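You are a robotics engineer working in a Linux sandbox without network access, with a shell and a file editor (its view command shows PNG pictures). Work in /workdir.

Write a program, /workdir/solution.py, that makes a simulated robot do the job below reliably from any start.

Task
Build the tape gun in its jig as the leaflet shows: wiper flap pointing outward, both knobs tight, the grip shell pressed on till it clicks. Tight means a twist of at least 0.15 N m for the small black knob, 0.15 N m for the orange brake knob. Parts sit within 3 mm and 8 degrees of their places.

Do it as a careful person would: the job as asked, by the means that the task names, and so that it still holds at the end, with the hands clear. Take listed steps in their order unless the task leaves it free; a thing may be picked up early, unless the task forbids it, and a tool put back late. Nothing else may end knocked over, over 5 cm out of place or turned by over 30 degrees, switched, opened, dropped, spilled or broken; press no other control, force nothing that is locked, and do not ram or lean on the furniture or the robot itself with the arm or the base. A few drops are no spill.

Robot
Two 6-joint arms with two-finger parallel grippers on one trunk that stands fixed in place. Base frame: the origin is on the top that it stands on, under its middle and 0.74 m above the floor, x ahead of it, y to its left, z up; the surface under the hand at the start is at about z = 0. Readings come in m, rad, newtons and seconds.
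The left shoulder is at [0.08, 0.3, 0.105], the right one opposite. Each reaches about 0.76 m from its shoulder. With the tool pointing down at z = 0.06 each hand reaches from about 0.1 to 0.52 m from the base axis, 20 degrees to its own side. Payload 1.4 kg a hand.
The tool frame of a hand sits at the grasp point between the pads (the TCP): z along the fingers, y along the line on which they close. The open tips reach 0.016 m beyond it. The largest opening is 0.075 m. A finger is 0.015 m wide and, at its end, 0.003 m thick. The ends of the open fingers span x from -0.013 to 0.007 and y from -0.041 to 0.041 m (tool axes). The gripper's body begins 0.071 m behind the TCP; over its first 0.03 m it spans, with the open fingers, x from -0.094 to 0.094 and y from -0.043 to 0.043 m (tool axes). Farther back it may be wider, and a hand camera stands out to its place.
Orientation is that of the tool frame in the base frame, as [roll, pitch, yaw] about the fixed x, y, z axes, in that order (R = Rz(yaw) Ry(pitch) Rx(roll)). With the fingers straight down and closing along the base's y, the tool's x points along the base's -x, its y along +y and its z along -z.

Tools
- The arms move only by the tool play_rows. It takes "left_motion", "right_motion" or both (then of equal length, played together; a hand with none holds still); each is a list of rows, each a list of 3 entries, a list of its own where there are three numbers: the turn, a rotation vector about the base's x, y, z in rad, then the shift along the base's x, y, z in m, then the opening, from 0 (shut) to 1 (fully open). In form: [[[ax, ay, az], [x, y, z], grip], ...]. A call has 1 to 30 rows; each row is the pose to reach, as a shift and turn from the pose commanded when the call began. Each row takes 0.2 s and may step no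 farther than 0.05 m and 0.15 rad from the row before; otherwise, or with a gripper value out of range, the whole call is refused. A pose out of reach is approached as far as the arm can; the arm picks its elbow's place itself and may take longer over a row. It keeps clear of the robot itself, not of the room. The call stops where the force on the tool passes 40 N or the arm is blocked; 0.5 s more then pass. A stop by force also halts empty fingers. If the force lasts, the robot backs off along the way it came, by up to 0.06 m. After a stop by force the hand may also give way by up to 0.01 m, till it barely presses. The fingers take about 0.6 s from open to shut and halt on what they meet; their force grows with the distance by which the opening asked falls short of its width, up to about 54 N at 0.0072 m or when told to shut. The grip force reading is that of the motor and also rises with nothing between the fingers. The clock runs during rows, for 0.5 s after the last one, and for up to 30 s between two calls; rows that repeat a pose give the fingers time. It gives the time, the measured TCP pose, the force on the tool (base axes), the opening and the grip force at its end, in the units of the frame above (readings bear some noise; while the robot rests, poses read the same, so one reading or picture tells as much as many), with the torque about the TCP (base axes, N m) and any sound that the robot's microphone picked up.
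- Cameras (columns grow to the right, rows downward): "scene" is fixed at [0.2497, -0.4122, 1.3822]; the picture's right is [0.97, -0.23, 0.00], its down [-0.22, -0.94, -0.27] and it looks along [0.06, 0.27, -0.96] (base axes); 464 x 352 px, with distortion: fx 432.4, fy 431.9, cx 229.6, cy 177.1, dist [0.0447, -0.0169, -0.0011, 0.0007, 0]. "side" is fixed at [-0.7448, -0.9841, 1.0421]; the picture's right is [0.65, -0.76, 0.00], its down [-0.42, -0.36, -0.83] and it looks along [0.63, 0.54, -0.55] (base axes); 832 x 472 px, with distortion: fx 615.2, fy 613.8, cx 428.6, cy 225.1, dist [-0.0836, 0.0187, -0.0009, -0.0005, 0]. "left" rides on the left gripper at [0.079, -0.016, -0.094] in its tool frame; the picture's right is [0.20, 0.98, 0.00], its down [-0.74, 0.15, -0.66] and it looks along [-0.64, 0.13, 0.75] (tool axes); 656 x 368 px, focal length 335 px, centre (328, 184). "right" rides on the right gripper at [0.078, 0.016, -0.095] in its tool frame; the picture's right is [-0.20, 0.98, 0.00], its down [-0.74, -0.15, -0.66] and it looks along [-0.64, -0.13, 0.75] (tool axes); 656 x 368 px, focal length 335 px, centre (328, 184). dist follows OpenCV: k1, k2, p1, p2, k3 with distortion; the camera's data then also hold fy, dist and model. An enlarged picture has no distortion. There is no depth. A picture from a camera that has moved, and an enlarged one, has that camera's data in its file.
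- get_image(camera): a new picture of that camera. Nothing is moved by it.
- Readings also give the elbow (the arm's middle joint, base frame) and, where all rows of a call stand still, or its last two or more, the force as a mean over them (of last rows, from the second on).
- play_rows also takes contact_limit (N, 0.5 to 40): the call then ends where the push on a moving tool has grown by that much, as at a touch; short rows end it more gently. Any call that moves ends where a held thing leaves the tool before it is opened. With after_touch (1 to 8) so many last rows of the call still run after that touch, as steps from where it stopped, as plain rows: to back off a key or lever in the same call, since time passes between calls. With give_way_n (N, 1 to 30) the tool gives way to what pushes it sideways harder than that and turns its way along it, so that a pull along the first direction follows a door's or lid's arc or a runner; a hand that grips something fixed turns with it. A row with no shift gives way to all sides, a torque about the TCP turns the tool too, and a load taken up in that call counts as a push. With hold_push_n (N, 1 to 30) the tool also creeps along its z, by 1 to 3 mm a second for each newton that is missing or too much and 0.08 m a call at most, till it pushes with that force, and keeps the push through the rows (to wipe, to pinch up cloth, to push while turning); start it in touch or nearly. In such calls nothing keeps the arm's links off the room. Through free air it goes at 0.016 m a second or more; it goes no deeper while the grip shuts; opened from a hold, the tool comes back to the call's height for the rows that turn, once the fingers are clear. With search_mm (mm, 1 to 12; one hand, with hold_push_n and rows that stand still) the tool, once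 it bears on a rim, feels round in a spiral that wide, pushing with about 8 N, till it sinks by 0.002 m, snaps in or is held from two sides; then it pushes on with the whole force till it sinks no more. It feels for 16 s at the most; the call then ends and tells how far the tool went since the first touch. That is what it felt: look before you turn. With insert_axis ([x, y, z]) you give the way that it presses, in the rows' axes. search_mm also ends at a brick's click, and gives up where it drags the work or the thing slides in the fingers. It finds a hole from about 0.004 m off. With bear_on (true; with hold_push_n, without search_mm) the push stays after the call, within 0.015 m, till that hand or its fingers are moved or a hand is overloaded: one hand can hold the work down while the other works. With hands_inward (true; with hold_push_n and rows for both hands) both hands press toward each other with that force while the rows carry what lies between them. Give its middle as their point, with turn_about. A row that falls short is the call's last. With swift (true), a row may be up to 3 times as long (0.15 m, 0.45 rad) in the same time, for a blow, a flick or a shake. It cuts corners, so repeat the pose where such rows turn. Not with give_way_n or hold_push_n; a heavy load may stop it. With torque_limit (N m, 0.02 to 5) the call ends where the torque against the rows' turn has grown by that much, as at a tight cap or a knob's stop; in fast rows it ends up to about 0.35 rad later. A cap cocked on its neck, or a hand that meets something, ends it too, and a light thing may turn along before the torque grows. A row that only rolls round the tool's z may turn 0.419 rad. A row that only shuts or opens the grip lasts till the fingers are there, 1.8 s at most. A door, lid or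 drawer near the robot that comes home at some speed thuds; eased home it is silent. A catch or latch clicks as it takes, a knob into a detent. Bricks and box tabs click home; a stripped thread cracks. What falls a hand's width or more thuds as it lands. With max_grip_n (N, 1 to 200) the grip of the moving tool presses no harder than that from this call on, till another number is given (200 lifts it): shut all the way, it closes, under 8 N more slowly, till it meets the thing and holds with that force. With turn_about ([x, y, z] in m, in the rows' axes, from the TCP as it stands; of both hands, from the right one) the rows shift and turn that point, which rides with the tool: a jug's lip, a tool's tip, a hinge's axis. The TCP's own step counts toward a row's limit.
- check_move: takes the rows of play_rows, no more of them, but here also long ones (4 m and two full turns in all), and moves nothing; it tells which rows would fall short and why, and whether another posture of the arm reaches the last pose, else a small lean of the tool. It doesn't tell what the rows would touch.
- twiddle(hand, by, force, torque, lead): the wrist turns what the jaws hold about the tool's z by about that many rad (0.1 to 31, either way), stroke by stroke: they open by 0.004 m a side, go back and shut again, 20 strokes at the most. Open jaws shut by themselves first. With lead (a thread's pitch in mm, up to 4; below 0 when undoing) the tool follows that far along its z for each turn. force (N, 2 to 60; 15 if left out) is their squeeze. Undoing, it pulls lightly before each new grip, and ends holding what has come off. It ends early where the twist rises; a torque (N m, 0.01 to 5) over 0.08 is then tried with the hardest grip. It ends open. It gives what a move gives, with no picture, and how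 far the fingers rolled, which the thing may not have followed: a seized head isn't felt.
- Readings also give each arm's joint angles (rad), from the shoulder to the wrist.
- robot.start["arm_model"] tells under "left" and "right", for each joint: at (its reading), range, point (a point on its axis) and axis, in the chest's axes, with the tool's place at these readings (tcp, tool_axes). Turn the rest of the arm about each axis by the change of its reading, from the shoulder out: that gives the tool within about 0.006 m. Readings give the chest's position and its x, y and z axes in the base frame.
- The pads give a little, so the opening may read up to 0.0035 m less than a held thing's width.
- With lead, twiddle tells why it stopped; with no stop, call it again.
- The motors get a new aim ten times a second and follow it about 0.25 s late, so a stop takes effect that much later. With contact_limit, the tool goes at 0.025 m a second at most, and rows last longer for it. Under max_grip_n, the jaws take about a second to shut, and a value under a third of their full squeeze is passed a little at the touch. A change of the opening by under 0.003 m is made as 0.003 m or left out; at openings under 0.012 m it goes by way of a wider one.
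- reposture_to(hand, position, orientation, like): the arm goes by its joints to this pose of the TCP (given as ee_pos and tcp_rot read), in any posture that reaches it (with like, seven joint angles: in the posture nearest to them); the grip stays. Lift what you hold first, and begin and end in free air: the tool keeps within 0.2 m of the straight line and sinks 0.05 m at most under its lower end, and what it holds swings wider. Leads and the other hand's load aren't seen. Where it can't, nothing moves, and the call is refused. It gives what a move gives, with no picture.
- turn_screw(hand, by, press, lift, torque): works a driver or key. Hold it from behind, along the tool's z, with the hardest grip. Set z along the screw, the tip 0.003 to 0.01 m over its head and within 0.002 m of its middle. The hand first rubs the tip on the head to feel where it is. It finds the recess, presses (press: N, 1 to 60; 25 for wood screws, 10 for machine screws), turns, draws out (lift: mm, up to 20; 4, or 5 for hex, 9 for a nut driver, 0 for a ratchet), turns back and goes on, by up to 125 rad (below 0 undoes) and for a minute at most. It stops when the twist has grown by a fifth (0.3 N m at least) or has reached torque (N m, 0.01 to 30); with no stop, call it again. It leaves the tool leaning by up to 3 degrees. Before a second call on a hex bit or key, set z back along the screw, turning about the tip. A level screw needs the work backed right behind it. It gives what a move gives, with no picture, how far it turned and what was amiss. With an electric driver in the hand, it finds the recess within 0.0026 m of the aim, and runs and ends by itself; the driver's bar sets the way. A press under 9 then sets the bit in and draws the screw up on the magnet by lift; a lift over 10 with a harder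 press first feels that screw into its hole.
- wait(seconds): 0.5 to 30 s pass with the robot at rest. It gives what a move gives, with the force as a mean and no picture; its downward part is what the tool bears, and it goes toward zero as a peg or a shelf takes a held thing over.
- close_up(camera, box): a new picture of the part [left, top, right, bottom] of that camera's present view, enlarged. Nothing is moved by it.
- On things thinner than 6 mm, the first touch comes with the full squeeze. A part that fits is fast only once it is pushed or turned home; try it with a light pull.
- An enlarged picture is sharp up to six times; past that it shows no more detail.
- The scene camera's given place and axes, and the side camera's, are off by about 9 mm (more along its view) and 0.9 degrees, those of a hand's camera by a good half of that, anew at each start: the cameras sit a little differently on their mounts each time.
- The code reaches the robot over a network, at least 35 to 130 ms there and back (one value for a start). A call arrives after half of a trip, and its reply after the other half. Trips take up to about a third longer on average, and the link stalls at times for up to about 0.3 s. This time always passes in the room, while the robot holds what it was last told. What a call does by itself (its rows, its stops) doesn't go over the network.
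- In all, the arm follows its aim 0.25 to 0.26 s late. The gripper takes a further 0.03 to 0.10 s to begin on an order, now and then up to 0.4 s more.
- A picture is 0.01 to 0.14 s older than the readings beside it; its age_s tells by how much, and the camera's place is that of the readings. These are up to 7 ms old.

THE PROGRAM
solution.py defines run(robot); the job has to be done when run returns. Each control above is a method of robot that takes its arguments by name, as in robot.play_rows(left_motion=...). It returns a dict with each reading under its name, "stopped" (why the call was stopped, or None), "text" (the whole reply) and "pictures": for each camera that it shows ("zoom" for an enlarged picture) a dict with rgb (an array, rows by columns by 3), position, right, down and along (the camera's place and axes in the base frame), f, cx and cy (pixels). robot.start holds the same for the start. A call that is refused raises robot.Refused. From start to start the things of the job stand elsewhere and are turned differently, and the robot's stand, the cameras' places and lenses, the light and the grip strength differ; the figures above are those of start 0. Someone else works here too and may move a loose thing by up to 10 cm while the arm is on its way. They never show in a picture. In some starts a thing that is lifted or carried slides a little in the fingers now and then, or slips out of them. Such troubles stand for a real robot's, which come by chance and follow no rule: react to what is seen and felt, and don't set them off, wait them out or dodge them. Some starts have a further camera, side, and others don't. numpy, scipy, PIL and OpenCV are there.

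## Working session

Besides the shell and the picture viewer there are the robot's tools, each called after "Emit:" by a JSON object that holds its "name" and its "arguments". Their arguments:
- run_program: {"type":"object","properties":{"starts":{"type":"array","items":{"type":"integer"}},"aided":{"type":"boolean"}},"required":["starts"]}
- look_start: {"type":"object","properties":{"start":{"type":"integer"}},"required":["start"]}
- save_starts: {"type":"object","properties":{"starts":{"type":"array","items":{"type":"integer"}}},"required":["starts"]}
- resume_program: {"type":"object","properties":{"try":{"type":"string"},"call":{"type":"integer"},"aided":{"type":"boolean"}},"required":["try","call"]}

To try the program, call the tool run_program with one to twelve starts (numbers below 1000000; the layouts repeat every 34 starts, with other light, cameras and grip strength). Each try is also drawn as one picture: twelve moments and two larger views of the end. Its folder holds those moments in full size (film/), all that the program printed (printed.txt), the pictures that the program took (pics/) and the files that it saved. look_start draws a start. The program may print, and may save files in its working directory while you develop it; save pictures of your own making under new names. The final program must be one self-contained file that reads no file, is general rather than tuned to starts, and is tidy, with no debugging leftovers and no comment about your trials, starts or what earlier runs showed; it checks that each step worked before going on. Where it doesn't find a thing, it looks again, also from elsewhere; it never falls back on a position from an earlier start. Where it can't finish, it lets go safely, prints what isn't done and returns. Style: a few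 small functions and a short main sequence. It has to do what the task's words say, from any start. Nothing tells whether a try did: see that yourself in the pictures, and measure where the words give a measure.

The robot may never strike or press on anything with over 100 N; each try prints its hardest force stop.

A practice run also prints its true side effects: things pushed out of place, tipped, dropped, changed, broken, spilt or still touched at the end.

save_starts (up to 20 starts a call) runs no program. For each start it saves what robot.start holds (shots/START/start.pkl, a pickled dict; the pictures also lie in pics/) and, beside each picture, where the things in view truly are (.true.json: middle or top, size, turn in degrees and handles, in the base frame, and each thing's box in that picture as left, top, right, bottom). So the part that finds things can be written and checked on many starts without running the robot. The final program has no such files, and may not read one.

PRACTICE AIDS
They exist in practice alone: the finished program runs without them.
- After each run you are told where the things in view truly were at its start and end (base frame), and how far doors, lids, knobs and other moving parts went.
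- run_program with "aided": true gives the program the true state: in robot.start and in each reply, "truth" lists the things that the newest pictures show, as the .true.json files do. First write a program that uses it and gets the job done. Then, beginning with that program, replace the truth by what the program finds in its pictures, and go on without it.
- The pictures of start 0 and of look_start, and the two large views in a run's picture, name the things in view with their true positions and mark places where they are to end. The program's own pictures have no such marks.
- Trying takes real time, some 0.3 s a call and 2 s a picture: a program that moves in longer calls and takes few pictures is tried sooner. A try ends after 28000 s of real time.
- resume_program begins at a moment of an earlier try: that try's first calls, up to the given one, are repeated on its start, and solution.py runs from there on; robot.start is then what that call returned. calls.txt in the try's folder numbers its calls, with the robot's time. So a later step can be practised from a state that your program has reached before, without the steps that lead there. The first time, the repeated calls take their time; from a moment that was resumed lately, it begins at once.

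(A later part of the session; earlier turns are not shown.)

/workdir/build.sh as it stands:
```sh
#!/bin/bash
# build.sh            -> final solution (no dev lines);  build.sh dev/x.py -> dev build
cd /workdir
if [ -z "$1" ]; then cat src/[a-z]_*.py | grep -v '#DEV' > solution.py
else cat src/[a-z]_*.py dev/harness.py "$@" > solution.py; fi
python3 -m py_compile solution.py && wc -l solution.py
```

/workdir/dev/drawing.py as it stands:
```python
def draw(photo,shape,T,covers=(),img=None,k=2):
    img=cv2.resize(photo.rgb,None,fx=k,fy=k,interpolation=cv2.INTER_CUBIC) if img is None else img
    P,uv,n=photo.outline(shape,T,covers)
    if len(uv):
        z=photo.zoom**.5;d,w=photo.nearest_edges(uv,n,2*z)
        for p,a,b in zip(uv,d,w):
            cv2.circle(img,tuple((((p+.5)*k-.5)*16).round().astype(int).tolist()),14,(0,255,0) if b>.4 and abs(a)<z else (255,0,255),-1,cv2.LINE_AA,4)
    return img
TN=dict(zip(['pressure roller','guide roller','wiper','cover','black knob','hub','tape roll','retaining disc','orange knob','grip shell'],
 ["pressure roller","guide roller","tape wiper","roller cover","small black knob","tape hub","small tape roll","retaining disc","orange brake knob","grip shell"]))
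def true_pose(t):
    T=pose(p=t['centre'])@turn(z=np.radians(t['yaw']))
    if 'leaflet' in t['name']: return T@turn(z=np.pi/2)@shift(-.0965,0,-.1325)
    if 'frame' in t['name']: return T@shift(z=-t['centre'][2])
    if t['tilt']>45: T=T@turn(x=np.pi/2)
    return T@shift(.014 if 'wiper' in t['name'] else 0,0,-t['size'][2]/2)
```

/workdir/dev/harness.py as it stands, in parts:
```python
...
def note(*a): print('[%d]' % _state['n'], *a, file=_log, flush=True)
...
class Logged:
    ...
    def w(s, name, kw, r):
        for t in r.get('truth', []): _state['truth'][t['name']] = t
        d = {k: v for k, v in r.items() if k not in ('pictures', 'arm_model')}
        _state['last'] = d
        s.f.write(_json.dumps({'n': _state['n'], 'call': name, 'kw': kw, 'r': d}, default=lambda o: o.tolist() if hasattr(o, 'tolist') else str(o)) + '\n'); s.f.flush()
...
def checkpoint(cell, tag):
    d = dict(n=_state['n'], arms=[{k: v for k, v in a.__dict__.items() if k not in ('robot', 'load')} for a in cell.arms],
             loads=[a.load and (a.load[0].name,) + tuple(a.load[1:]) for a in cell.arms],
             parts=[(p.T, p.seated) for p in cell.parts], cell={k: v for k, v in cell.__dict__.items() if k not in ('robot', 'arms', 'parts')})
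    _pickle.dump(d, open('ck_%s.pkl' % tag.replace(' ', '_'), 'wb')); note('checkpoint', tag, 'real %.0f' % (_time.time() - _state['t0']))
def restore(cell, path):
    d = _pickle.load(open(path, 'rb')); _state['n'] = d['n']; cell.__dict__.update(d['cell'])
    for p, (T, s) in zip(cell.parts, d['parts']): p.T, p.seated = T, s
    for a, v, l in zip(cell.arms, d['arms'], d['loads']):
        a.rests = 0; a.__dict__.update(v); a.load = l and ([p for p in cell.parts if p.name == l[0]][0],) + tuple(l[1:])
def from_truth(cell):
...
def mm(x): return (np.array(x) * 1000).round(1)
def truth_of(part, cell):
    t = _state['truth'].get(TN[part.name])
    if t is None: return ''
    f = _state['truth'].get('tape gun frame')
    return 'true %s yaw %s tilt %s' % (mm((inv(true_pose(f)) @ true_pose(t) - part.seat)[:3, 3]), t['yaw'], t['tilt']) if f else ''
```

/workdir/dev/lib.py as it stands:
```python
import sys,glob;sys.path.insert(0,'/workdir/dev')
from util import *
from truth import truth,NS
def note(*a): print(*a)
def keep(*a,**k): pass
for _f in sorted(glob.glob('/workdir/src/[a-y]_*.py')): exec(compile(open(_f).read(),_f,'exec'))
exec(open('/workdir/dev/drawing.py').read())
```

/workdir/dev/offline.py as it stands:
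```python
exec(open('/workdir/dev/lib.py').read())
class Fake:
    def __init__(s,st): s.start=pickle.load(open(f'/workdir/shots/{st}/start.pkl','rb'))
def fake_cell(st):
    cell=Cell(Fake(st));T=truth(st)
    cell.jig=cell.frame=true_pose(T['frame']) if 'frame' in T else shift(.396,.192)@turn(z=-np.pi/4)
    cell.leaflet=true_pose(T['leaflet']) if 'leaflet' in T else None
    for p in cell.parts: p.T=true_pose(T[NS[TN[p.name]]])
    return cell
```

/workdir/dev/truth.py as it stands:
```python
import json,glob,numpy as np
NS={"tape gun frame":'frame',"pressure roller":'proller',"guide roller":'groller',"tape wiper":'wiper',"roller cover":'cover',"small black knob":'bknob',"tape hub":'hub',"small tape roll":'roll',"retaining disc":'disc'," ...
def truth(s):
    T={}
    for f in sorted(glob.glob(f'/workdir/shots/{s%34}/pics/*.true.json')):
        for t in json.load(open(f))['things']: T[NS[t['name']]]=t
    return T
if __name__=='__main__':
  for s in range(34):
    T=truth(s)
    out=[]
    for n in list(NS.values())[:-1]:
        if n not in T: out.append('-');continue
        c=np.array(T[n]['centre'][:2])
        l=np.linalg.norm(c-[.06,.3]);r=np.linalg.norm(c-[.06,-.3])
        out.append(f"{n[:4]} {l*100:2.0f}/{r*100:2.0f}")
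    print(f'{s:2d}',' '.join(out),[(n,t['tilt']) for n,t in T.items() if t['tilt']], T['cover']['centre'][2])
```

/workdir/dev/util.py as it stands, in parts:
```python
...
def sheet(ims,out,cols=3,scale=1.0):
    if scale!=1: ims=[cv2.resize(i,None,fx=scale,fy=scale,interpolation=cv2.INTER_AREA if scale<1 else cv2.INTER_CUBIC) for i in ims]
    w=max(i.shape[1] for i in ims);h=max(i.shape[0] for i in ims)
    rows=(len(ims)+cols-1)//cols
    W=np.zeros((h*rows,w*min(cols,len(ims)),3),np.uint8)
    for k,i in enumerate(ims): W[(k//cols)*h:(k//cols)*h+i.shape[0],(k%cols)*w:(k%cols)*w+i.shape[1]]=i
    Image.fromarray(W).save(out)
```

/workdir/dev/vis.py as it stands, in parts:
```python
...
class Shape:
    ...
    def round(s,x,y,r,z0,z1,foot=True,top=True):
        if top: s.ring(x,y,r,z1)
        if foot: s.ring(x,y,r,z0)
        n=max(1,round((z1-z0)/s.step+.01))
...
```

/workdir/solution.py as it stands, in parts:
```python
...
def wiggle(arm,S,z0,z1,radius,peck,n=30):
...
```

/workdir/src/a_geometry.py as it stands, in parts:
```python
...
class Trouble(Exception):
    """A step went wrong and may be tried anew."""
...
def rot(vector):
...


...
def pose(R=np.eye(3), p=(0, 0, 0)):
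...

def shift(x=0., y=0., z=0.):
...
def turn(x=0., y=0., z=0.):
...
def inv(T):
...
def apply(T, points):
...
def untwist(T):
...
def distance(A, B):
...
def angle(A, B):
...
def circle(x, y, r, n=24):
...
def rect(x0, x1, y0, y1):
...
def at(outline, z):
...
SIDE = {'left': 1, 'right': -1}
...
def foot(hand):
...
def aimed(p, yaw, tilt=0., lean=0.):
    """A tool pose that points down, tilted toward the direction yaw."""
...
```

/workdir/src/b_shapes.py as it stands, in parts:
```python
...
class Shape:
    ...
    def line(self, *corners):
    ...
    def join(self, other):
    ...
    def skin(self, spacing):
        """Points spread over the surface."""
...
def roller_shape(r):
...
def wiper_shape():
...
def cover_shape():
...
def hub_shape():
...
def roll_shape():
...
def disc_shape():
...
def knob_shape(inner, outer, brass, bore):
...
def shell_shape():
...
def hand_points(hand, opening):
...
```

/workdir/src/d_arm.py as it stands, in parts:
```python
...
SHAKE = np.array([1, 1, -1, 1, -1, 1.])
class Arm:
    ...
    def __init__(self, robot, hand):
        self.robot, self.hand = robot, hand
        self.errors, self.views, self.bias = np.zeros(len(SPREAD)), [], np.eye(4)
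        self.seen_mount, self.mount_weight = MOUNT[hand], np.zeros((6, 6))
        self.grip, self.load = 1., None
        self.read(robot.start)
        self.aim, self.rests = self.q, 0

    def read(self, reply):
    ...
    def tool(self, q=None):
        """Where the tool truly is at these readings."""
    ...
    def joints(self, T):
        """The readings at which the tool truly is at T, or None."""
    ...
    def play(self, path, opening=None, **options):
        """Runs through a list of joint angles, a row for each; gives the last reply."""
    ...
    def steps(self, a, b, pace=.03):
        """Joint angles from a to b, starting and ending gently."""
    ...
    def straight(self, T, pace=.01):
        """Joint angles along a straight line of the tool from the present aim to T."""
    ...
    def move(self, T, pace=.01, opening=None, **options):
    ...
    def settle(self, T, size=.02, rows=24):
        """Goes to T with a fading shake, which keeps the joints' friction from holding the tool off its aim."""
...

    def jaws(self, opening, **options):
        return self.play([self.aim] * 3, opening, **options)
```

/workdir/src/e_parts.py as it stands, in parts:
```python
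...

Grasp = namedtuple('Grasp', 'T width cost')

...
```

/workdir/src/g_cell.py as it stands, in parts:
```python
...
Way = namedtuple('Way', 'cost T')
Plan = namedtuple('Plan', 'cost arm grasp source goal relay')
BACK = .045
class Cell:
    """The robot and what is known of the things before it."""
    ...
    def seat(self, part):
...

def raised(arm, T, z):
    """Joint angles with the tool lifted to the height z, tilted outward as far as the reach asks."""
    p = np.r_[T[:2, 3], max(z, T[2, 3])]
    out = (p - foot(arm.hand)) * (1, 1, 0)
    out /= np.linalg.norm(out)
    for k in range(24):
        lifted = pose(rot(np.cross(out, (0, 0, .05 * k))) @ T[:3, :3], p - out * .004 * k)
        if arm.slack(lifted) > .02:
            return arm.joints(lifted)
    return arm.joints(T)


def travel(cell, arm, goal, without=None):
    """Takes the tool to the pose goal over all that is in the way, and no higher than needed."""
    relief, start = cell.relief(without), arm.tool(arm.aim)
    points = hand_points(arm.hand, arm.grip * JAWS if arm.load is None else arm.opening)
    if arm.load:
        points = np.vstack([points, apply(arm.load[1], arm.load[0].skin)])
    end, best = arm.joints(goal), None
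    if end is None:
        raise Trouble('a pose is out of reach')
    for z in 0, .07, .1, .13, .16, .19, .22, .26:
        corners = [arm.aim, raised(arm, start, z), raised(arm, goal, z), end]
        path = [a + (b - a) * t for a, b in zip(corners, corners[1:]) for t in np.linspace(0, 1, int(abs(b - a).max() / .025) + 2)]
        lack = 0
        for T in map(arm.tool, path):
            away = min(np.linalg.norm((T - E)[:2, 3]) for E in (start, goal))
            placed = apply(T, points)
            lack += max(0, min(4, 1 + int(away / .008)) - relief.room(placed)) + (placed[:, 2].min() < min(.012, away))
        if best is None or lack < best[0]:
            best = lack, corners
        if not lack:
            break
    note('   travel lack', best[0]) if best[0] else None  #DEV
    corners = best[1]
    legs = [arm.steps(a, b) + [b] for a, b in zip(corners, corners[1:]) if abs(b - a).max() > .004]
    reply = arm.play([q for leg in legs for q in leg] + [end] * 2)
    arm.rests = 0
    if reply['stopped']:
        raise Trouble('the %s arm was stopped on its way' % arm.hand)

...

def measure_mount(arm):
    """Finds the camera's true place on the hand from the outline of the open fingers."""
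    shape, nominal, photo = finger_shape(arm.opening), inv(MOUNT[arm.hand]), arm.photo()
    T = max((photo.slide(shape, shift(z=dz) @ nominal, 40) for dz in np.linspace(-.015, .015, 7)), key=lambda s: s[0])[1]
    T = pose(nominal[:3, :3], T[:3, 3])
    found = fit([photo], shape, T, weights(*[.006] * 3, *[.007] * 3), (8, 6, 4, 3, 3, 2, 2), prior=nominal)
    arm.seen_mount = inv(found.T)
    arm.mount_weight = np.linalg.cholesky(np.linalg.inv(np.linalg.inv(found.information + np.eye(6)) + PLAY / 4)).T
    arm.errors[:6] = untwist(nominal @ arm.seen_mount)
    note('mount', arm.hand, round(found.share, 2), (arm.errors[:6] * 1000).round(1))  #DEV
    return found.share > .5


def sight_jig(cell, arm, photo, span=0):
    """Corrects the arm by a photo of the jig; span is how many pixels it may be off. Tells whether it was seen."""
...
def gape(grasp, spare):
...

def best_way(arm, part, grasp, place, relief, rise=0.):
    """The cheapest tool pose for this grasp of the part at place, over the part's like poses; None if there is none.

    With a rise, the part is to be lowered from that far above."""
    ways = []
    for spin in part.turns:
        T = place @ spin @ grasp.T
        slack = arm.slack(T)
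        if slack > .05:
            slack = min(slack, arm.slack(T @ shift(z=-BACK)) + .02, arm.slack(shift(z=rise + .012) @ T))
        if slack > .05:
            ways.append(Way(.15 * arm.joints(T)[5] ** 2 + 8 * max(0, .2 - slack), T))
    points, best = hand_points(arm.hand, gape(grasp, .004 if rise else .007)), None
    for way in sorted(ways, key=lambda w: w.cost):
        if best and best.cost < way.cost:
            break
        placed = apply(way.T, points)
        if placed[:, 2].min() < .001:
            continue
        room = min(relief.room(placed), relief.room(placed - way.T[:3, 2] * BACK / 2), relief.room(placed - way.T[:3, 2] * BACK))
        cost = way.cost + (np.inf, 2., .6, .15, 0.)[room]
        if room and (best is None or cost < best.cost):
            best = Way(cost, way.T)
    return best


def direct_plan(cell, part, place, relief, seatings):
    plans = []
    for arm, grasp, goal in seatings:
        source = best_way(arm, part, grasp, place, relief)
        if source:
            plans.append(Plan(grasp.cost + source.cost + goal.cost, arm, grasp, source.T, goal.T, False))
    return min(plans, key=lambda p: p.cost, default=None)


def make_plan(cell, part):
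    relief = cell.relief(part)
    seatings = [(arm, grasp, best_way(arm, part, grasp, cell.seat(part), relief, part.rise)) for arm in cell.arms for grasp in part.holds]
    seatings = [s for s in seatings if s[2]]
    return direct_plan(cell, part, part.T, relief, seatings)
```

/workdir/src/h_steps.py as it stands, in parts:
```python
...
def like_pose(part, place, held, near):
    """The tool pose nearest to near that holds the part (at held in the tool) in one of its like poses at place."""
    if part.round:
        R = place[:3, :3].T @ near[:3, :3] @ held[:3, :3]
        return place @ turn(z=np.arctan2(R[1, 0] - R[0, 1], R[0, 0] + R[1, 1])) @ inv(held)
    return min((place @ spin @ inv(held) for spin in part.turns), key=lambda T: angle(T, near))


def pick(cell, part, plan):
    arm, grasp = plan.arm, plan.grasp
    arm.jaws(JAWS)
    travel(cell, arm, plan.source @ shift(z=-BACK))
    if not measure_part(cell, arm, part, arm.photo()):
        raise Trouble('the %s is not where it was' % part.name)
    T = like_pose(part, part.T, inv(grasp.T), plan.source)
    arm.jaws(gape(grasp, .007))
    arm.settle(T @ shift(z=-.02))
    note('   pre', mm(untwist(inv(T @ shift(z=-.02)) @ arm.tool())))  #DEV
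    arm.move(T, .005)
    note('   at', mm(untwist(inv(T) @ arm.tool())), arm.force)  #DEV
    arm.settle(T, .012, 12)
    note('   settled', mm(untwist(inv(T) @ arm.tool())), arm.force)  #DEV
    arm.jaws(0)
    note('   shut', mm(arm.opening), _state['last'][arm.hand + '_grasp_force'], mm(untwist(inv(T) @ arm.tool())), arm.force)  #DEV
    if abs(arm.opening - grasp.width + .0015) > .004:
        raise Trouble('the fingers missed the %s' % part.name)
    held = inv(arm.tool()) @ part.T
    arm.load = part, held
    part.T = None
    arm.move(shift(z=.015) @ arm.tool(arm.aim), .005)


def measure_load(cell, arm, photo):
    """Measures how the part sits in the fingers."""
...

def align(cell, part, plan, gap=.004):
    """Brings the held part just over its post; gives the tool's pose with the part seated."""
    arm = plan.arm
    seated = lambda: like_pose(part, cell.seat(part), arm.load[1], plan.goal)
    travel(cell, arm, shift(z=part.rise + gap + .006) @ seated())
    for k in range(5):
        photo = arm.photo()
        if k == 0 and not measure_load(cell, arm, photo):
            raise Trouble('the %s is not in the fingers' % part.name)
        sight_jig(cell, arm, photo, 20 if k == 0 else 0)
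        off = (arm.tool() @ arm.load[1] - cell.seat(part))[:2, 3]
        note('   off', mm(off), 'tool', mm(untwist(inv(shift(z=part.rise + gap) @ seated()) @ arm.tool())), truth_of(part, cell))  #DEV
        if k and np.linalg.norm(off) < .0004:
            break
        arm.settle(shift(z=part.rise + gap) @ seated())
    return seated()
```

```bash
cd /workdir; cat > dev/edit.py <<'E'
def sub(f,a,b):
    f='/workdir/'+f;s=open(f).read();assert s.count(a)>=1,(f,a);open(f,'w').write(s.replace(a,b))
def cut(f,a,b,new):
    """replace from the start of a up to (not including) b; b=None: to the end"""
    f='/workdir/'+f;s=open(f).read();i=s.index(a);j=len(s) if b is None else s.index(b,i+1);open(f,'w').write(s[:i]+new+s[j:])
E
python3 - <<'E'
import sys;sys.path.insert(0,'/workdir/dev')
from edit import *
cut('src/e_parts.py','Grasp = namedtuple','REST = ','''Grasp = namedtuple('Grasp', 'T width cost seats')
TILTS, STEEP = range(-20, 51, 10), (-50, 50)


def grasps(point, width, depth, tilts=TILTS, yaws=(0,), cost=0., seats=True):
    """Tool poses in a part's frame that hold point (mm) so deep beyond the TCP, tilted about the closing line.

    Those that do not seat the part only serve to lay it down anew."""
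    return [Grasp(aimed(np.array(point) / 1000, np.radians(yaw), np.radians(tilt)) @ shift(z=-depth / 1000),
                  width / 1000, cost + abs(tilt - 5) / 30, seats) for yaw in yaws for tilt in tilts]


class Part:
    def __init__(self, name, shape, colour, seat, top, turns, holds, flip=0):
        """In mm: its seat on the frame and the top of what it is slipped over. It looks alike in so many turns
        about its z, and also upside down where flip gives its height."""
        self.name, self.shape, self.colour, self.holds = name, shape, colour, holds
        self.seat, self.rise = shift(*np.array(seat) / 1000), (top - seat[2]) / 1000
        self.round = turns > 6
        self.flips = [np.eye(4)] + [shift(z=flip / 1000) @ turn(x=np.pi)] * bool(flip)
        self.turns = [over @ turn(z=2 * np.pi * k / turns) for over in self.flips for k in range(turns)]
        self.skin = shape.skin(.005)
        self.T, self.seated = None, False


def roller_grasps(width):
    return grasps((0, 0, 28), width, 3) + grasps((0, 0, 38), width, 3, cost=.4) + grasps((0, 0, 38), width, 11, STEEP, seats=False)


def knob_grasps(width):
    return grasps((0, 0, 10), width, 9, (0,), (30,)) + grasps((0, 0, 10), width, 9, yaws=(30,), seats=False)


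def tape_gun_parts():
    """The parts in the order of the leaflet."""
    wiper = grasps((0, 0, 26), 16, 3, yaws=(0, 180)) + grasps((0, 0, 38), 16, 3, yaws=(0, 180), cost=.5)
    wiper += grasps((-14, 0, 36), 44, 12, STEEP, (90, -90), seats=False)
    return [
        Part('pressure roller', roller_shape(15), 'black', (-54, 38, 15), 76, 36, roller_grasps(30), 50),
        Part('guide roller', roller_shape(7.5), 'yellow', (-20, 26, 15), 76, 36, roller_grasps(15), 50),
        Part('wiper', wiper_shape(), 'red', (-60, 80, 15), 67, 1, wiper, 50),
        Part('cover', cover_shape(), 'green', (-40, 54, 67), 89, 1, grasps((0, 0, 5), 56, 11.5, yaws=(90, -90))),
        Part('black knob', knob_shape(10.3, 11.5, 6.3, 3.2), 'black', (-26, 80, 75), 89, 6, knob_grasps(22)),
        Part('hub', hub_shape(), 'green', (41, 66, 15), 94, 36, grasps((0, 0, 30), 36.5, 4)),
        Part('tape roll', roll_shape(), 'orange', (41, 66, 19), 94, 36, grasps((0, 0, 28), 58, 4), 48),
        Part('retaining disc', disc_shape(), 'white', (41, 66, 67), 94, 36, grasps((0, 0, 9), 22, 10.5)),
        Part('orange knob', knob_shape(13.2, 14.5, 7.5, 4.25), 'orange', (41, 66, 80), 94, 6, knob_grasps(28)),
        Part('grip shell', shell_shape(), 'black', (36, -48, 40), 46, 2, grasps((0, 0, 9), 29, 9, yaws=(90,))),
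    ]


''')
cut('src/g_cell.py','def best_way',None,'''def best_way(arm, part, grasp, place, relief, rise=0.):
    """The cheapest tool pose for this grasp of the part at place, over the part's like poses; None if there is none.

    With a rise, the part is to be lowered from that far above."""
    ways = []
    for spin in part.turns:
        T = place @ spin @ grasp.T
        slack = arm.slack(T) if T[2, 2] < -.5 and abs(T[2, 1]) < .3 else -1
        if slack > .05:
            slack = min(slack, arm.slack(T @ shift(z=-BACK)) + .02, arm.slack(shift(z=rise + .012) @ T))
        if slack > .05:
            ways.append(Way(.15 * arm.joints(T)[5] ** 2 + 8 * max(0, .2 - slack), T))
    points, best = hand_points(arm.hand, gape(grasp, .004 if rise else .007)), None
    for way in sorted(ways, key=lambda w: w.cost):
        if best and best.cost < way.cost:
            break
        placed = apply(way.T, points)
        room = min(relief.room(placed - way.T[:3, 2] * back) for back in (0, BACK / 2, BACK)) * (placed[:, 2].min() > 0)
        cost = way.cost + (np.inf, 2., .6, .15, 0.)[room]
        if room and (best is None or cost < best.cost):
            best = Way(cost, way.T)
    return best


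def options(cell, part, place, relief, rise=0., among=None):
    """The arms and grasps that can hold the part at place, each with its best way; costs add to those of among."""
    among = [(arm, grasp, Way(grasp.cost, None)) for arm in cell.arms for grasp in part.holds] if among is None else among
    found = [(arm, grasp, best_way(arm, part, grasp, place, relief, rise), before) for arm, grasp, before in among]
    return [(arm, grasp, Way(way.cost + before.cost, (way.T, before.T))) for arm, grasp, way, before in found if way]


def relay_places(cell, part, relief, arms):
    """Free places on the table where the part can be stood, the handiest for these arms first."""
    known = [p.T[:2, 3] for p in cell.parts if p.T is not None] + [foot(hand)[:2] for hand in SIDE]
    table = ConvexHull(known + list(apply(cell.jig, at(rect(-.12, .15, -.2, .3), 0))[:, :2])).equations
    radius = np.linalg.norm(part.skin[:, :2], axis=1).max() + .005
    around = at(np.vstack([circle(0, 0, radius * k, 36) for k in (0, .3, .6, .8, 1)]), .001)
    spots = [np.array([x, y, 0]) for x in np.arange(.1, .56, .02) for y in np.arange(-.5, .51, .02)]
    spots = [p for p in spots if (table[:, :2] @ p[:2] + table[:, 2]).max() < 0 and relief.room(around + p) == 4]
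    spots.sort(key=lambda p: sum(min(abs(np.linalg.norm(p - foot(arm.hand)) - .33) for arm in group) for group in arms)
               + .1 * np.linalg.norm(p - part.T[:3, 3]))
    apart = []
    for p in spots:
        if all(np.linalg.norm(p - other) > .05 for other in apart):
            apart.append(p)
            yield [pose(p=p) @ turn(z=a) for a in np.arange(0, 2 * np.pi / len(part.turns) * len(part.flips), .27)]


def make_plan(cell, part):
    """How to take the part to its seat, or else to a place on the table from where that can be done."""
    relief, cheapest = cell.relief(part), lambda found: min(found, key=lambda o: o[2].cost, default=None)
    seating = options(cell, part, cell.seat(part), relief, part.rise,
                      [(arm, grasp, Way(grasp.cost, None)) for arm in cell.arms for grasp in part.holds if grasp.seats])
    plans, direct = [], cheapest(options(cell, part, part.T, relief, 0, seating))
    if direct:
        arm, grasp, (cost, (source, (goal, _))) = direct
        plans.append(Plan(cost, arm, grasp, source, goal, None))
    taking = options(cell, part, part.T, relief) if seating and (not direct or direct[2].cost > 4) else []
    for tried, places in enumerate(relay_places(cell, part, relief, [{o[0] for o in seating}, {o[0] for o in taking}]) if taking else ()):
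        if tried > (5 if plans else 40):
            break
        for place in places:
            second = cheapest(options(cell, part, place, relief, 0, seating))
            first = second and cheapest(options(cell, part, place, relief, .001, taking))
            if first:
                arm, grasp, (cost, (goal, (source, _))) = first
                plans.append(Plan(cost + second[2].cost + 1, arm, grasp, source, goal, place))
    if not plans:
        raise Trouble('no grasp takes the %s to its place' % part.name)
    return min(plans, key=lambda p: p.cost)


''')
sub('src/g_cell.py',"'cost arm grasp source goal relay'","'cost arm grasp source goal relay'")
E
cat > dev/t.py <<'E'
exec(open('/workdir/dev/offline.py').read())
import time
for st in range(34):
    cell=fake_cell(st);out=[];t=time.time()
    for p in cell.parts:
        try: pl=make_plan(cell,p)
        except Trouble: pl=None
        out.append('   --    ' if pl is None else '%s%s%2d %4.1f'%(pl.arm.hand[0],' ' if pl.relay is None else '*',round(np.degrees(np.arccos(-pl.source[2,2]))),pl.cost))
        p.T=cell.seat(p)
    print('%2d'%st,'|'.join(out),round(time.time()-t))
E
python3 dev/t.py
```

```text
 0 l 20  0.7|r 10  0.4|l 10  1.2|r 20  1.5|r*20  4.6|r 10  0.4|r 10  0.4|r 10  0.8|r  0  2.0|r 10  1.1 2
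 1 l 10  0.3|l 10  0.3|r 20  1.3|l* 0  2.8|l*10  4.3|l 10  0.4|r 30  1.4|r 20  2.6|l  0  2.9|r 10  0.9 3
 2 r 30  1.0|r 10  0.3|r 10  1.0|r 10  1.2|r  0  2.6|r 30  1.1|r 10  0.3|r 10  0.8|r  0  1.4|r  0  1.5 1
 3 r 30  1.1|r 30  1.9|l* 0  2.0|r 20  1.5|r  0  3.4|r 10  0.2|r 10  0.3|r 10  0.8|r  0  1.5|r  0  1.3 3
 4 r  0  0.5|r 10  0.3|r 10  0.9|r 20  1.5|r*10  3.9|r 20  0.7|r 10  1.0|r 10  1.0|r  0  2.3|   --     2
 5 l 10  0.5|l 10  0.3|l* 0  2.5|l* 0  2.9|l*20  4.3|l 20  0.7|r 30  1.4|l 20  2.5|l  0  2.1|r 10  0.9 4
 6 r  0  0.4|r 30  1.5|l*40  4.8|r 20  1.5|r  0  4.4|r 10  0.3|r 10  0.3|r 10  0.8|r  0  3.0|r 10  1.0 3
 7 l 10  0.3|r 10  0.4|l 10  0.9|l*10  2.8|l  0  3.7|r 20  0.7|r 20  0.7|r 10  1.2|   --    |r  0  0.9 2
 8 r  0  0.4|r 40  2.3|l*20  2.5|r 10  1.1|r  0  2.6|r 10  0.2|r 10  0.3|r 10  0.8|r  0  3.5|r 10  1.3 3
 9 l  0  0.3|l  0  0.3|l  0  0.8|l  0  1.3|l  0  2.5|l 10  0.2|l 10  0.3|l 30  2.8|l  0  1.2|l 20  2.9 1
10 l 10  0.4|l 10  0.3|l  0  1.6|l* 0  2.5|l  0  2.8|l 10  0.2|r 20  0.7|r 10  1.2|r*10  2.9|r  0  1.0 3
11 l 10  0.3|l 10  0.3|l* 0  2.4|l* 0  2.8|l*20  4.4|r 30  1.0|r 30  1.4|l 10  0.8|l  0  1.9|r 10  1.0 4
12 l 50  1.8|   --    |l 10  1.3|l 30  1.8|l  0  3.4|l 20  0.7|l 20  0.7|l 10  1.1|   --    |l 10  1.2 1
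13 l 10  0.5|l 10  0.4|   --    |l* 0  2.8|r*20  4.5|l 10  0.4|l 10  0.4|r 20  2.6|r*20  3.4|r 10  0.9 3
14 l  0  0.3|l  0  0.3|l  0  1.2|l*10  2.9|l  0  2.4|r 30  0.9|l 10  0.3|r 30  2.8|r*10  2.3|l 10  1.0 3
15 l 10  0.4|l 10  0.3|l*10  3.1|l  0  1.9|l  0  2.7|l 10  0.2|l 20  0.7|l 20  2.5|r* 0  2.6|r 20  1.2 3
16 l 20  0.7|l 20  0.8|l*40  4.3|r 20  1.4|l* 0  4.3|r 10  0.4|r 10  0.4|r 10  0.8|r  0  2.0|r  0  1.2 3
17 l 30  1.0|r 30  1.5|r 20  1.5|r 20  1.5|l* 0  4.0|r 10  0.2|r 10  0.3|r 10  0.8|r  0  2.3|   --     2
18 l  0  0.4|l 20  0.7|l* 0  2.5|l  0  1.3|l  0  2.7|l 10  0.2|r* 0  1.5|l 10  0.8|l  0  1.2|l  0  1.1 3
19 l 10  0.4|l 10  0.3|l  0  1.3|l  0  1.9|l  0  2.7|l 10  0.2|l 10  0.3|l 30  2.9|r* 0  2.6|r 20  1.3 2
20 l 10  0.5|l 20  0.7|l  0  1.7|l  0  1.9|l  0  2.5|r 40  1.8|l 50  2.4|l 10  0.8|l  0  1.4|r 20  1.2 1
21 l 10  0.4|l 20  0.7|r 10  0.9|r 40  2.7|l  0  3.7|r 20  0.7|r 20  0.7|r 10  1.2|   --    |r 10  1.2 2
22 l 20  0.8|l 20  0.7|l 10  1.0|l* 0  2.6|l  0  3.8|r 20  0.7|l 20  0.7|r 10  1.2|   --    |r  0  1.0 2
23 l 10  0.5|l 10  0.3|l  0  1.0|l* 0  2.9|l  0  3.3|l 10  0.2|r 30  1.4|r 20  2.6|r* 0  3.0|   --     3
24 l 10  0.3|l 20  0.9|r 30  1.9|r 40  2.6|l  0  3.7|r 20  0.7|r 20  0.7|r 10  1.2|   --    |r  0  1.0 2
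25 r 10  0.7|r 10  0.5|l 10  1.2|r 20  1.9|r*10  4.3|r 10  0.2|r 10  0.3|r 10  0.8|r  0  1.5|r 10  1.1 3
26 l 10  0.3|l 10  0.3|l  0  1.8|l* 0  2.9|l  0  2.8|r 30  1.0|l 20  0.7|r 20  2.6|l  0  2.1|r 10  1.0 2
27 l  0  0.3|l  0  0.7|r* 0  2.3|l  0  1.9|l  0  3.0|l 10  0.2|l 40  2.1|l 10  1.2|r* 0  2.6|r 30  1.7 3
28 l 10  0.3|l 20  0.7|l*20  2.4|r 40  4.0|r  0  3.6|r 20  0.7|r 20  0.7|r 10  1.2|   --    |r 10  1.1 3
29 l 10  0.3|l 10  0.3|l  0  2.4|l* 0  2.8|l  0  2.8|l 10  0.2|r 30  1.4|l 20  2.5|r*30  3.7|r 10  0.9 2
30 l 10  0.3|l  0  0.3|l  0  0.9|l  0  1.3|l  0  2.4|l 10  0.2|l 20  0.7|l 20  2.5|l  0  3.0|l  0  1.1 1
31 r  0  0.4|r 10  0.3|r 10  0.8|r 10  1.2|l*20  4.1|r 10  0.2|r 10  0.3|r 10  0.8|r  0  1.5|   --     2
32 l 10  0.4|r 10  0.4|l  0  1.1|r 30  1.8|r  0  3.0|r 10  0.2|r 10  0.3|r 10  0.8|r  0  2.7|r  0  1.1 2
33 r  0  0.4|r 20  0.7|r  0  1.7|r 10  1.2|r  0  4.4|r 10  0.2|r 30  1.5|r 10  0.8|r  0  1.5|r  0  1.3 2
```

```bash
cd /workdir; python3 - <<'E'
import sys;sys.path.insert(0,'/workdir/dev')
from edit import *
sub('src/d_arm.py','''    def jaws(self''','''    def wiggle(self, T, radius, rows=30):
        """Goes to T while circling ever wider about the way, so that a hole finds its post."""
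        line = self.straight(T, distance(self.tool(self.aim), T) / (rows * .4) + 1e-6)
        path = []
        for k in range(rows):
            fade = min(1, (rows - 1 - k) / 5)
            r = radius * min(1, .4 + k / rows) * fade
            q = self.joints(shift(r * np.cos(1.75 * k), r * np.sin(1.75 * k)) @ self.tool(line[min(k, len(line) - 1)]))
            path.append((line[-1] if q is None else q) + SHAKE * .012 * fade * (-1) ** k)
        return self.play(path)

    def jaws(self''')
cut('src/h_steps.py','def align',None,'''def align(cell, part, plan):
    """Brings the held part just over its post; gives the tool's pose with the part seated."""
    arm = plan.arm
    for k in range(4):
        photo = arm.photo()
        if not measure_load(cell, arm, photo):
            raise Trouble('the %s is not in the fingers' % part.name)
        sight_jig(cell, arm, photo, 0 if k else 20)
        seated = like_pose(part, cell.seat(part), arm.load[1], plan.goal)
        off = (arm.tool() @ arm.load[1] - seated @ arm.load[1])[:2, 3]
        note('   off', mm(off), 'tool', mm(untwist(inv(shift(z=part.rise + .004) @ seated) @ arm.tool())), truth_of(part, cell))  #DEV
        if k and np.linalg.norm(off) < .001 and angle(seated, arm.tool()) < .015:
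            break
        arm.settle(shift(z=part.rise + .004) @ seated)
    return seated


def lower(arm, seated, top, bottom=0.):
    """Works the held part down its post from the height top; gives the height at which it stays."""
    height = lambda: arm.tool()[2, 3] - seated[2, 3]
    arm.wiggle(shift(z=max(top - .009, bottom - .005)) @ seated, .003, 20)
    note('   in', mm(untwist(inv(seated) @ arm.tool())), mm(height()), arm.force)  #DEV
    while height() > bottom + .0015:
        before = height()
        for radius in 0, .0045, .006:
            goal = shift(z=max(before - (.009 if radius else .016), bottom - .006)) @ seated
            arm.wiggle(goal, radius, 30 if radius else 12)
            note('   down', radius, mm(untwist(inv(seated) @ arm.tool())), mm(height()), arm.force)  #DEV
            if height() < max(before - .004, bottom + .0015):
                break
        else:
            break
    return height()


def let_go(cell, arm, grasp, spare):
    """Opens the fingers, once they no longer pull or push, and draws them back."""
    part, held = arm.load
    arm.settle(arm.tool(), .012, 10)
    arm.jaws(gape(grasp, spare))
    part.T, arm.load = arm.tool() @ held, None
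    arm.move(arm.tool(arm.aim) @ shift(z=-BACK))


def put_down(cell, part, plan):
    arm = plan.arm
    travel(cell, arm, shift(z=.015) @ plan.goal)
    if not measure_load(cell, arm, arm.photo()):
        raise Trouble('the %s is not in the fingers' % part.name)
    T = like_pose(part, plan.relay, arm.load[1], plan.goal)
    arm.settle(shift(z=.008) @ T)
    arm.wiggle(shift(z=-.005) @ T, 0, 16)
    note('   put', mm(untwist(inv(T) @ arm.tool())), arm.force)  #DEV
    let_go(cell, arm, plan.grasp, .007)
    part.T = shift(z=(arm.tool() @ shift(z=BACK))[2, 3] - T[2, 3]) @ plan.relay


def put_on(cell, part, plan):
    arm = plan.arm
    travel(cell, arm, shift(z=part.rise + .01) @ like_pose(part, cell.seat(part), arm.load[1], plan.goal))
    for _ in range(4):
        seated = align(cell, part, plan)
        checkpoint(cell, 'hover ' + part.name)  #DEV
        if lower(arm, seated, part.rise) < .002:
            break
        arm.move(shift(z=part.rise + .008) @ seated, .005)
    else:
        raise Trouble('the %s does not go on' % part.name)
    let_go(cell, arm, plan.grasp, .004)
    part.T = cell.seat(part)


''')
sub('src/h_steps.py',"    arm.jaws(0)\n","    arm.jaws(0, max_grip_n=200)\n")
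sub('src/h_steps.py',"""    if part.round:
        R = place""","""    place = min((place @ over for over in part.flips), key=lambda T: -T[:3, 2] @ (near @ held)[:3, 2])
    if part.round:
        R = place""")
E
cat > dev/x2.py <<'E'
def run(robot):
    robot=Logged(robot);cell=Cell(robot);restore(cell,'/workdir/runs/011_start10/ck_guide_roller.pkl')
    for part in cell.parts[2:4]:
        while True:
            plan=make_plan(cell,part);note(part.name,plan.arm.hand,plan.cost,plan.relay is not None)
            pick(cell,part,plan)
            if plan.relay is None: break
            put_down(cell,part,plan)
        put_on(cell,part,plan);plan.arm.photo();note(truth_of(part,cell));checkpoint(cell,part.name)
    part=cell.parts[4];plan=make_plan(cell,part);arm=plan.arm;pick(cell,part,plan)
    travel(cell, arm, shift(z=part.rise + .01) @ plan.goal);S=align(cell,part,plan);checkpoint(cell,'hover knob')
    lower(arm,S,part.rise);arm.photo();note(truth_of(part,cell));checkpoint(cell,'on knob')
E
./build.sh dev/x2.py
```

```text
1103 solution.py
```

Emit:
{"name": "resume_program", "arguments": {"try": "011_start10", "call": 119, "aided": true}}

```text
start 10: the program crashed; ended at 370 s after 52 calls; force stops 0; side effects: none; picture: runs/014_start10/film.png
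truly, at the start (base frame, m): pressure roller middle [0.463, 0.324, 0.025], turned -163.0 degrees; guide roller middle [0.126, 0.015, 0.025], turned 43.0 degrees; tape wiper middle [0.453, 0.156, 0.025], turned -135.0 degrees; roller cover middle [0.329, 0.194, 0.019], turned -91.0 degrees; tape hub middle [0.432, 0.045, 0.026], turned 23.0 degrees; small tape roll middle [0.429, -0.188, 0.024], turned -99.0 degrees; retaining disc middle [0.21, -0.217, 0.007], turned 167.0 degrees; small black knob middle [0.128, 0.061, 0.008], turned 51.0 degrees; orange brake knob middle [0.467, -0.258, 0.008], turned -146.0 degrees; grip shell middle [0.467, -0.371, 0.008], turned 141.0 degrees; tape gun frame middle [0.294, -0.034, 0.053], turned 0.0 degrees; tape gun leaflet middle [0.629, -0.045, 0.133], turned -93.0 degrees
truly, at the end (base frame, m): pressure roller middle [0.239, 0.004, 0.04], turned 160.0 degrees; guide roller middle [0.274, -0.008, 0.04], turned 74.0 degrees; tape wiper middle [0.219, 0.046, 0.04], turned 0.0 degrees; roller cover middle [0.14, 0.139, 0.004], turned -66.0 degrees; tape hub middle [0.432, 0.045, 0.026], turned 23.0 degrees; small tape roll middle [0.429, -0.188, 0.024], turned -99.0 degrees; retaining disc middle [0.21, -0.217, 0.007], turned 167.0 degrees; small black knob middle [0.128, 0.061, 0.008], turned 51.0 degrees; orange brake knob middle [0.467, -0.258, 0.008], turned -146.0 degrees; grip shell middle [0.467, -0.371, 0.008], turned 141.0 degrees; tape gun frame middle [0.294, -0.034, 0.053], turned 0.0 degrees
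Traceback (most recent call last):
  File "solution.py", line 1096, in run
    plan=make_plan(cell,part);note(part.name,plan.arm.hand,plan.cost,plan.relay is not None)
  File "solution.py", line 896, in make_plan
    raise Trouble('no grasp takes the %s to its place' % part.name)
<run_path>.Trouble: no grasp takes the cover to its place
```

```bash
cd /workdir; cut -c1-170 runs/014_start10/log.txt
```

```text
[119] wiper left 1.8261371049773716 False
[123]    fit 1 wiper share 0.85 n 1006 d [-1.4 -0.6 -1.7]
[125]    pre [ 1.2  0.2 -1.1  2.8 -3.9 -0.6]
[126]    at [ 0.   0.8 -4.  -0.1 -2.9  0.4] [ 0.3 -0.8  1.1]
[127]    settled [-0.4  0.3  0.4  2.7 -0.6  0.4] [-0.2 -0.5  0.4]
[128]    shut 15.1 57.1 [-0.4  0.3  0.4  2.7 -0.6  0.4] [-0.3  0.4 -0.8]
[133]    fit 2 held share 0.79 n 784 d [ 0.9  0.3 -1.6  3.1 -0.2 -4.5]
[133]    fit 3 jig share 0.76 n 512 d [0.6 0.5 0.2]
[133]    off [-0.1  1.1] tool [ 0.   1.  -6.8 -3.   3.7 -2.1] true [-1.  1. 63.] yaw 0.0 tilt 0
[136]    fit 4 held share 0.80 n 780 d [-0.1 -0.   0.   0.3 -1.4  0.3]
[136]    fit 5 jig share 0.75 n 493 d [-0.2 -0.5  0.1]
[136]    off [-0.8 -0.8] tool [ 0.8 -0.8  0.9 -2.3 -1.9  0.6] true [-2. -1. 55.] yaw 0.0 tilt 0
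[139]    fit 6 held share 0.81 n 780 d [ 0.  -0.  -0.   0.1  0.   0.5]
[139]    fit 7 jig share 0.75 n 495 d [ 0.1 -0.2  0.1]
[139]    off [-1.  -0.3] tool [ 0.9 -0.3  0.6  0.9  2.1 -3.2] true [-2. -1. 56.] yaw 0.0 tilt 0
[142]    fit 8 held share 0.80 n 780 d [ 0.  -0.  -0.   0.1 -0.5 -0.2]
[142]    fit 9 jig share 0.77 n 497 d [-0.8  0.  -0.3]
[142]    off [-1.1 -0. ] tool [ 1.1  0.  -0.6  1.4 -0.3 -0.6] true [-3.  0. 57.] yaw 0.0 tilt 0
[143] checkpoint hover wiper real 48
[144]    in [ -0.9   0.8 -41.5   0.7   0.9   0.2] 41.5 [ 0.7  0.6 -0.7]
[145]    down 0 [  0.2  -0.2 -25.4   2.2  -0.5   1.2] 25.4 [ 0.3 -0.1 -0.6]
[146]    down 0 [-0.5  0.2 -8.8  1.1 -4.9 -1.8] 8.8 [ 1.5 -2.   0.5]
[147]    down 0 [-0.5 -0.1 -1.9 10.4 -5.2 -0.7] 1.9 [0.3 0.  4.6]
[148]    down 0 [ 0.1 -0.4 -2.1  8.1 -3.2  1.3] 2.1 [ 2.8 -1.5  4.6]
[149]    down 0.0045 [-0.5 -0.3 -1.5  8.8 -2.5  1.3] 1.5 [-0.9  1.   3.2]
[153] true [-1.  0.  0.] yaw 0.0 tilt 0
[153] checkpoint wiper real 80
[153] cover left 2.49909246294977 True
[154]    travel lack 1
[157]    fit 10 cover share 0.84 n 810 d [ 1.2  0.8 -0.4]
[159]    pre [ 0.2  0.1  1.1 -0.   1.1 -0.8]
[160]    at [-1.7 -0.8 -2.7  1.3 -3.7  0.9] [-1.  -0.8  2.6]
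[161]    settled [ 0.4 -0.3 -0.2 -0.3  0.9 -0.8] [ 0.5 -0.5  0. ]
[162]    shut 55.2 57.2 [ 0.2  0.3 -0.1 -0.6  0.9 -0.8] [ 0.7  0.8 -0.9]
[166]    fit 11 held share 0.93 n 664 d [-0.4 -0.  -0.4 -2.1  0.2  1.6]
[168]    put [-0.1 -1.5 -1.   9.  -0.3 -3.4] [2.3 0.1 5.8]
```

```bash
cd /workdir; python3 - <<'E'
import sys;sys.path.insert(0,'/workdir/dev')
from edit import *
sub('src/h_steps.py',"    part.T = shift(z=(arm.tool() @ shift(z=BACK))[2, 3] - T[2, 3]) @ plan.relay\n","    part.T = plan.relay\n")
sub('src/h_steps.py',"    while height() > bottom + .0015:","    while height() > bottom + .003:")
sub('src/h_steps.py',"max(before - .004, bottom + .0015)","max(before - .004, bottom + .003)")
sub('src/h_steps.py',"if lower(arm, seated, part.rise) < .002:","if lower(arm, seated, part.rise) < .004:")
E
sed -i 's#011_start10/ck_guide_roller#014_start10/ck_wiper#; s#parts\[2:4\]#parts[3:4]#' dev/x2.py; ./build.sh dev/x2.py
```

```text
1103 solution.py
```

Emit:
{"name": "resume_program", "arguments": {"try": "014_start10", "call": 153, "aided": true}}

```text
start 10: the program crashed; ended at 382 s after 23 calls; force stops 0; side effects: none; picture: runs/015_start10/film.png
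truly, at the start (base frame, m): pressure roller middle [0.463, 0.324, 0.025], turned -163.0 degrees; guide roller middle [0.126, 0.015, 0.025], turned 43.0 degrees; tape wiper middle [0.453, 0.156, 0.025], turned -135.0 degrees; roller cover middle [0.329, 0.194, 0.019], turned -91.0 degrees; tape hub middle [0.432, 0.045, 0.026], turned 23.0 degrees; small tape roll middle [0.429, -0.188, 0.024], turned -99.0 degrees; retaining disc middle [0.21, -0.217, 0.007], turned 167.0 degrees; small black knob middle [0.128, 0.061, 0.008], turned 51.0 degrees; orange brake knob middle [0.467, -0.258, 0.008], turned -146.0 degrees; grip shell middle [0.467, -0.371, 0.008], turned 141.0 degrees; tape gun frame middle [0.294, -0.034, 0.053], turned 0.0 degrees; tape gun leaflet middle [0.629, -0.045, 0.133], turned -93.0 degrees
truly, at the end (base frame, m): pressure roller middle [0.239, 0.004, 0.04], turned 161.0 degrees; guide roller middle [0.274, -0.009, 0.04], turned 74.0 degrees; tape wiper middle [0.219, 0.046, 0.04], turned 0.0 degrees; roller cover middle [0.141, 0.138, 0.004], turned -66.0 degrees; tape hub middle [0.432, 0.045, 0.026], turned 23.0 degrees; small tape roll middle [0.429, -0.188, 0.024], turned -99.0 degrees; retaining disc middle [0.21, -0.217, 0.007], turned 167.0 degrees; small black knob middle [0.128, 0.061, 0.008], turned 51.0 degrees; orange brake knob middle [0.467, -0.258, 0.008], turned -146.0 degrees; grip shell middle [0.467, -0.371, 0.008], turned 141.0 degrees; tape gun frame middle [0.294, -0.034, 0.053], turned 0.0 degrees; tape gun leaflet middle [0.629, -0.045, 0.133], turned -93.0 degrees
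Traceback (most recent call last):
  File "solution.py", line 1097, in run
    pick(cell,part,plan)
    ~~~~^^^^^^^^^^^^^^^^
  File "solution.py", line 933, in pick
    raise Trouble('the %s is not where it was' % part.name)
<run_path>.Trouble: the cover is not where it was
```

```bash
cd /workdir; cut -c1-170 runs/015_start10/log.txt | tail -n +10 | grep -v 'pre \|  at \|jig share'
```

```text
[171] cover right 0.9377696481199815 False
[176]    fit 3 cover share 0.00 n 0 d [0. 0. 0.]
```

```bash
cd /workdir; python3 - <<'E'
import sys;sys.path.insert(0,'dev')
from util import *
fs=sorted(glob.glob('runs/015_start10/pics/*.png'));print(fs[-3:])
sheet([np.array(Image.open(f).convert('RGB'))[::-1,::-1] for f in fs[-2:]]+[np.array(Image.open(sorted(glob.glob('runs/015_start10/film/*'))[-1]).convert('RGB'))],'view/a.png',3,.8)
E
tail -4 runs/015_start10/calls.txt
```

```text
['runs/015_start10/pics/204_zoom.png', 'runs/015_start10/pics/214_right.png', 'runs/015_start10/pics/215_zoom.png']
173 378.3 s play_rows
174 382.1 s play_rows
175 382.2 s get_image
176 382.3 s close_up
```

View /workdir/view/a.png

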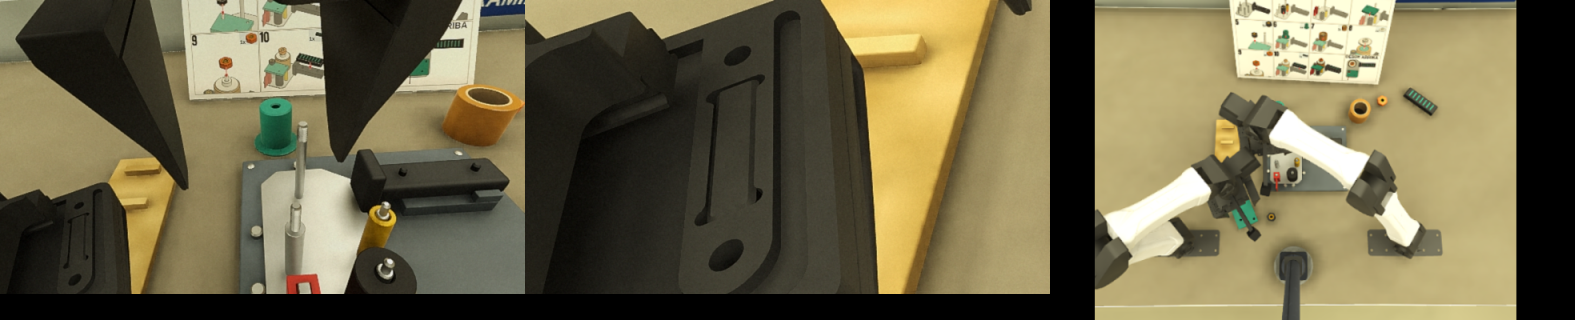

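```bash
cd /workdir; python3 - <<'E'
import sys;sys.path.insert(0,'/workdir/dev')
from edit import *
cut('src/g_cell.py','def raised','def measure_mount','''def raised(arm, T, z):
    """Joint angles with the tool lifted to the height z, tilted outward as far as the reach asks."""
    p = np.r_[T[:2, 3], max(z, T[2, 3])]
    out = (p - foot(arm.hand)) * (1, 1, 0)
    out /= np.linalg.norm(out)
    for k in range(24):
        lifted = pose(rot(np.cross(out, (0, 0, .05 * k))) @ T[:3, :3], p - out * .004 * k)
        if arm.slack(lifted) > .02:
            return arm.joints(lifted)
    return arm.joints(T) if arm.slack(T) > -1 else arm.aim


def routes(arm, start, goal):
    """Lists of joint angles that lead from the present aim to the goal: low and direct ones first."""
    end = arm.joints(goal)
    for reach in None, .33, .26:
        for z in 0, .07, .1, .13, .16, .19, .22, .26:
            a, b = raised(arm, start, z), raised(arm, goal, z)
            over = [] if reach is None else [raised(arm, aimed(foot(arm.hand) + reach * np.r_[np.cos(q[0]), np.sin(q[0]), 0], q[0], .2), max(z, .13))
                                             for q in (a, b)]
            yield [arm.aim, a, *over, b, end]


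def crowding(arm, corners, points, relief):
    """How much a route lacks of the room that it should keep, which is less near its ends."""
    ends, lack = [arm.tool(q) for q in (corners[0], corners[-1])], 0
    for a, b in zip(corners, corners[1:]):
        for t in np.linspace(0, 1, int(abs(b - a).max() / .025) + 2):
            T = arm.tool(a + (b - a) * t)
            away = min(np.linalg.norm((T - end)[:2, 3]) + .05 * angle(T, end) for end in ends)
            placed = apply(T, points)
            room = relief.room(placed) * (placed[:, 2].min() > min(.012, away - .002))
            lack += max(0, min(4, 1 + int(away / .008)) - room) ** 2
    return lack


def drive(cell, arm, goal):
    """Takes the tool to the pose goal over all that is in the way, and no higher than needed."""
    if arm.slack(goal) < -.02:
        raise Trouble('a pose is out of the reach of the %s arm' % arm.hand)
    relief, points = cell.relief(), hand_points(arm.hand, arm.opening)
    if arm.load:
        points = np.vstack([points, apply(arm.load[1], arm.load[0].skin)])
    lack, corners = np.inf, None
    for route in routes(arm, arm.tool(arm.aim), goal):
        lack, corners = min((lack, corners), (crowding(arm, route, points, relief), route), key=lambda r: r[0])
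        if not lack:
            break
    note('   travel lack', lack) if lack else None  #DEV
    legs = [arm.steps(a, b) + [b] for a, b in zip(corners, corners[1:]) if abs(b - a).max() > .004]
    reply = arm.play([q for leg in legs for q in leg] + [corners[-1]] * 2)
    arm.rests, arm.parked = 0, False
    if reply['stopped'] or distance(arm.tool(), goal) > .025:
        raise Trouble('the %s arm was held up on its way' % arm.hand)


def park(cell, arm, yaw=1.45):
    if arm.parked != yaw:
        out = yaw * SIDE[arm.hand]
        drive(cell, arm, aimed(foot(arm.hand) + (.27 * np.cos(out), .27 * np.sin(out), .2), out, .3))
        arm.parked = yaw


def travel(cell, arm, goal):
    """Takes the tool to the pose goal, with the other arm out of the way."""
    for other in cell.arms:
        if other is not arm:
            park(cell, other)
    drive(cell, arm, goal)


''')
sub('src/d_arm.py',"self.grip, self.load = 1., None","self.grip, self.load, self.parked = 1., None, False")
sub('dev/harness.py',"a.rests = 0;","a.rests = 0; a.parked = False;")
E
./build.sh dev/x2.py
```

```text
1127 solution.py
```

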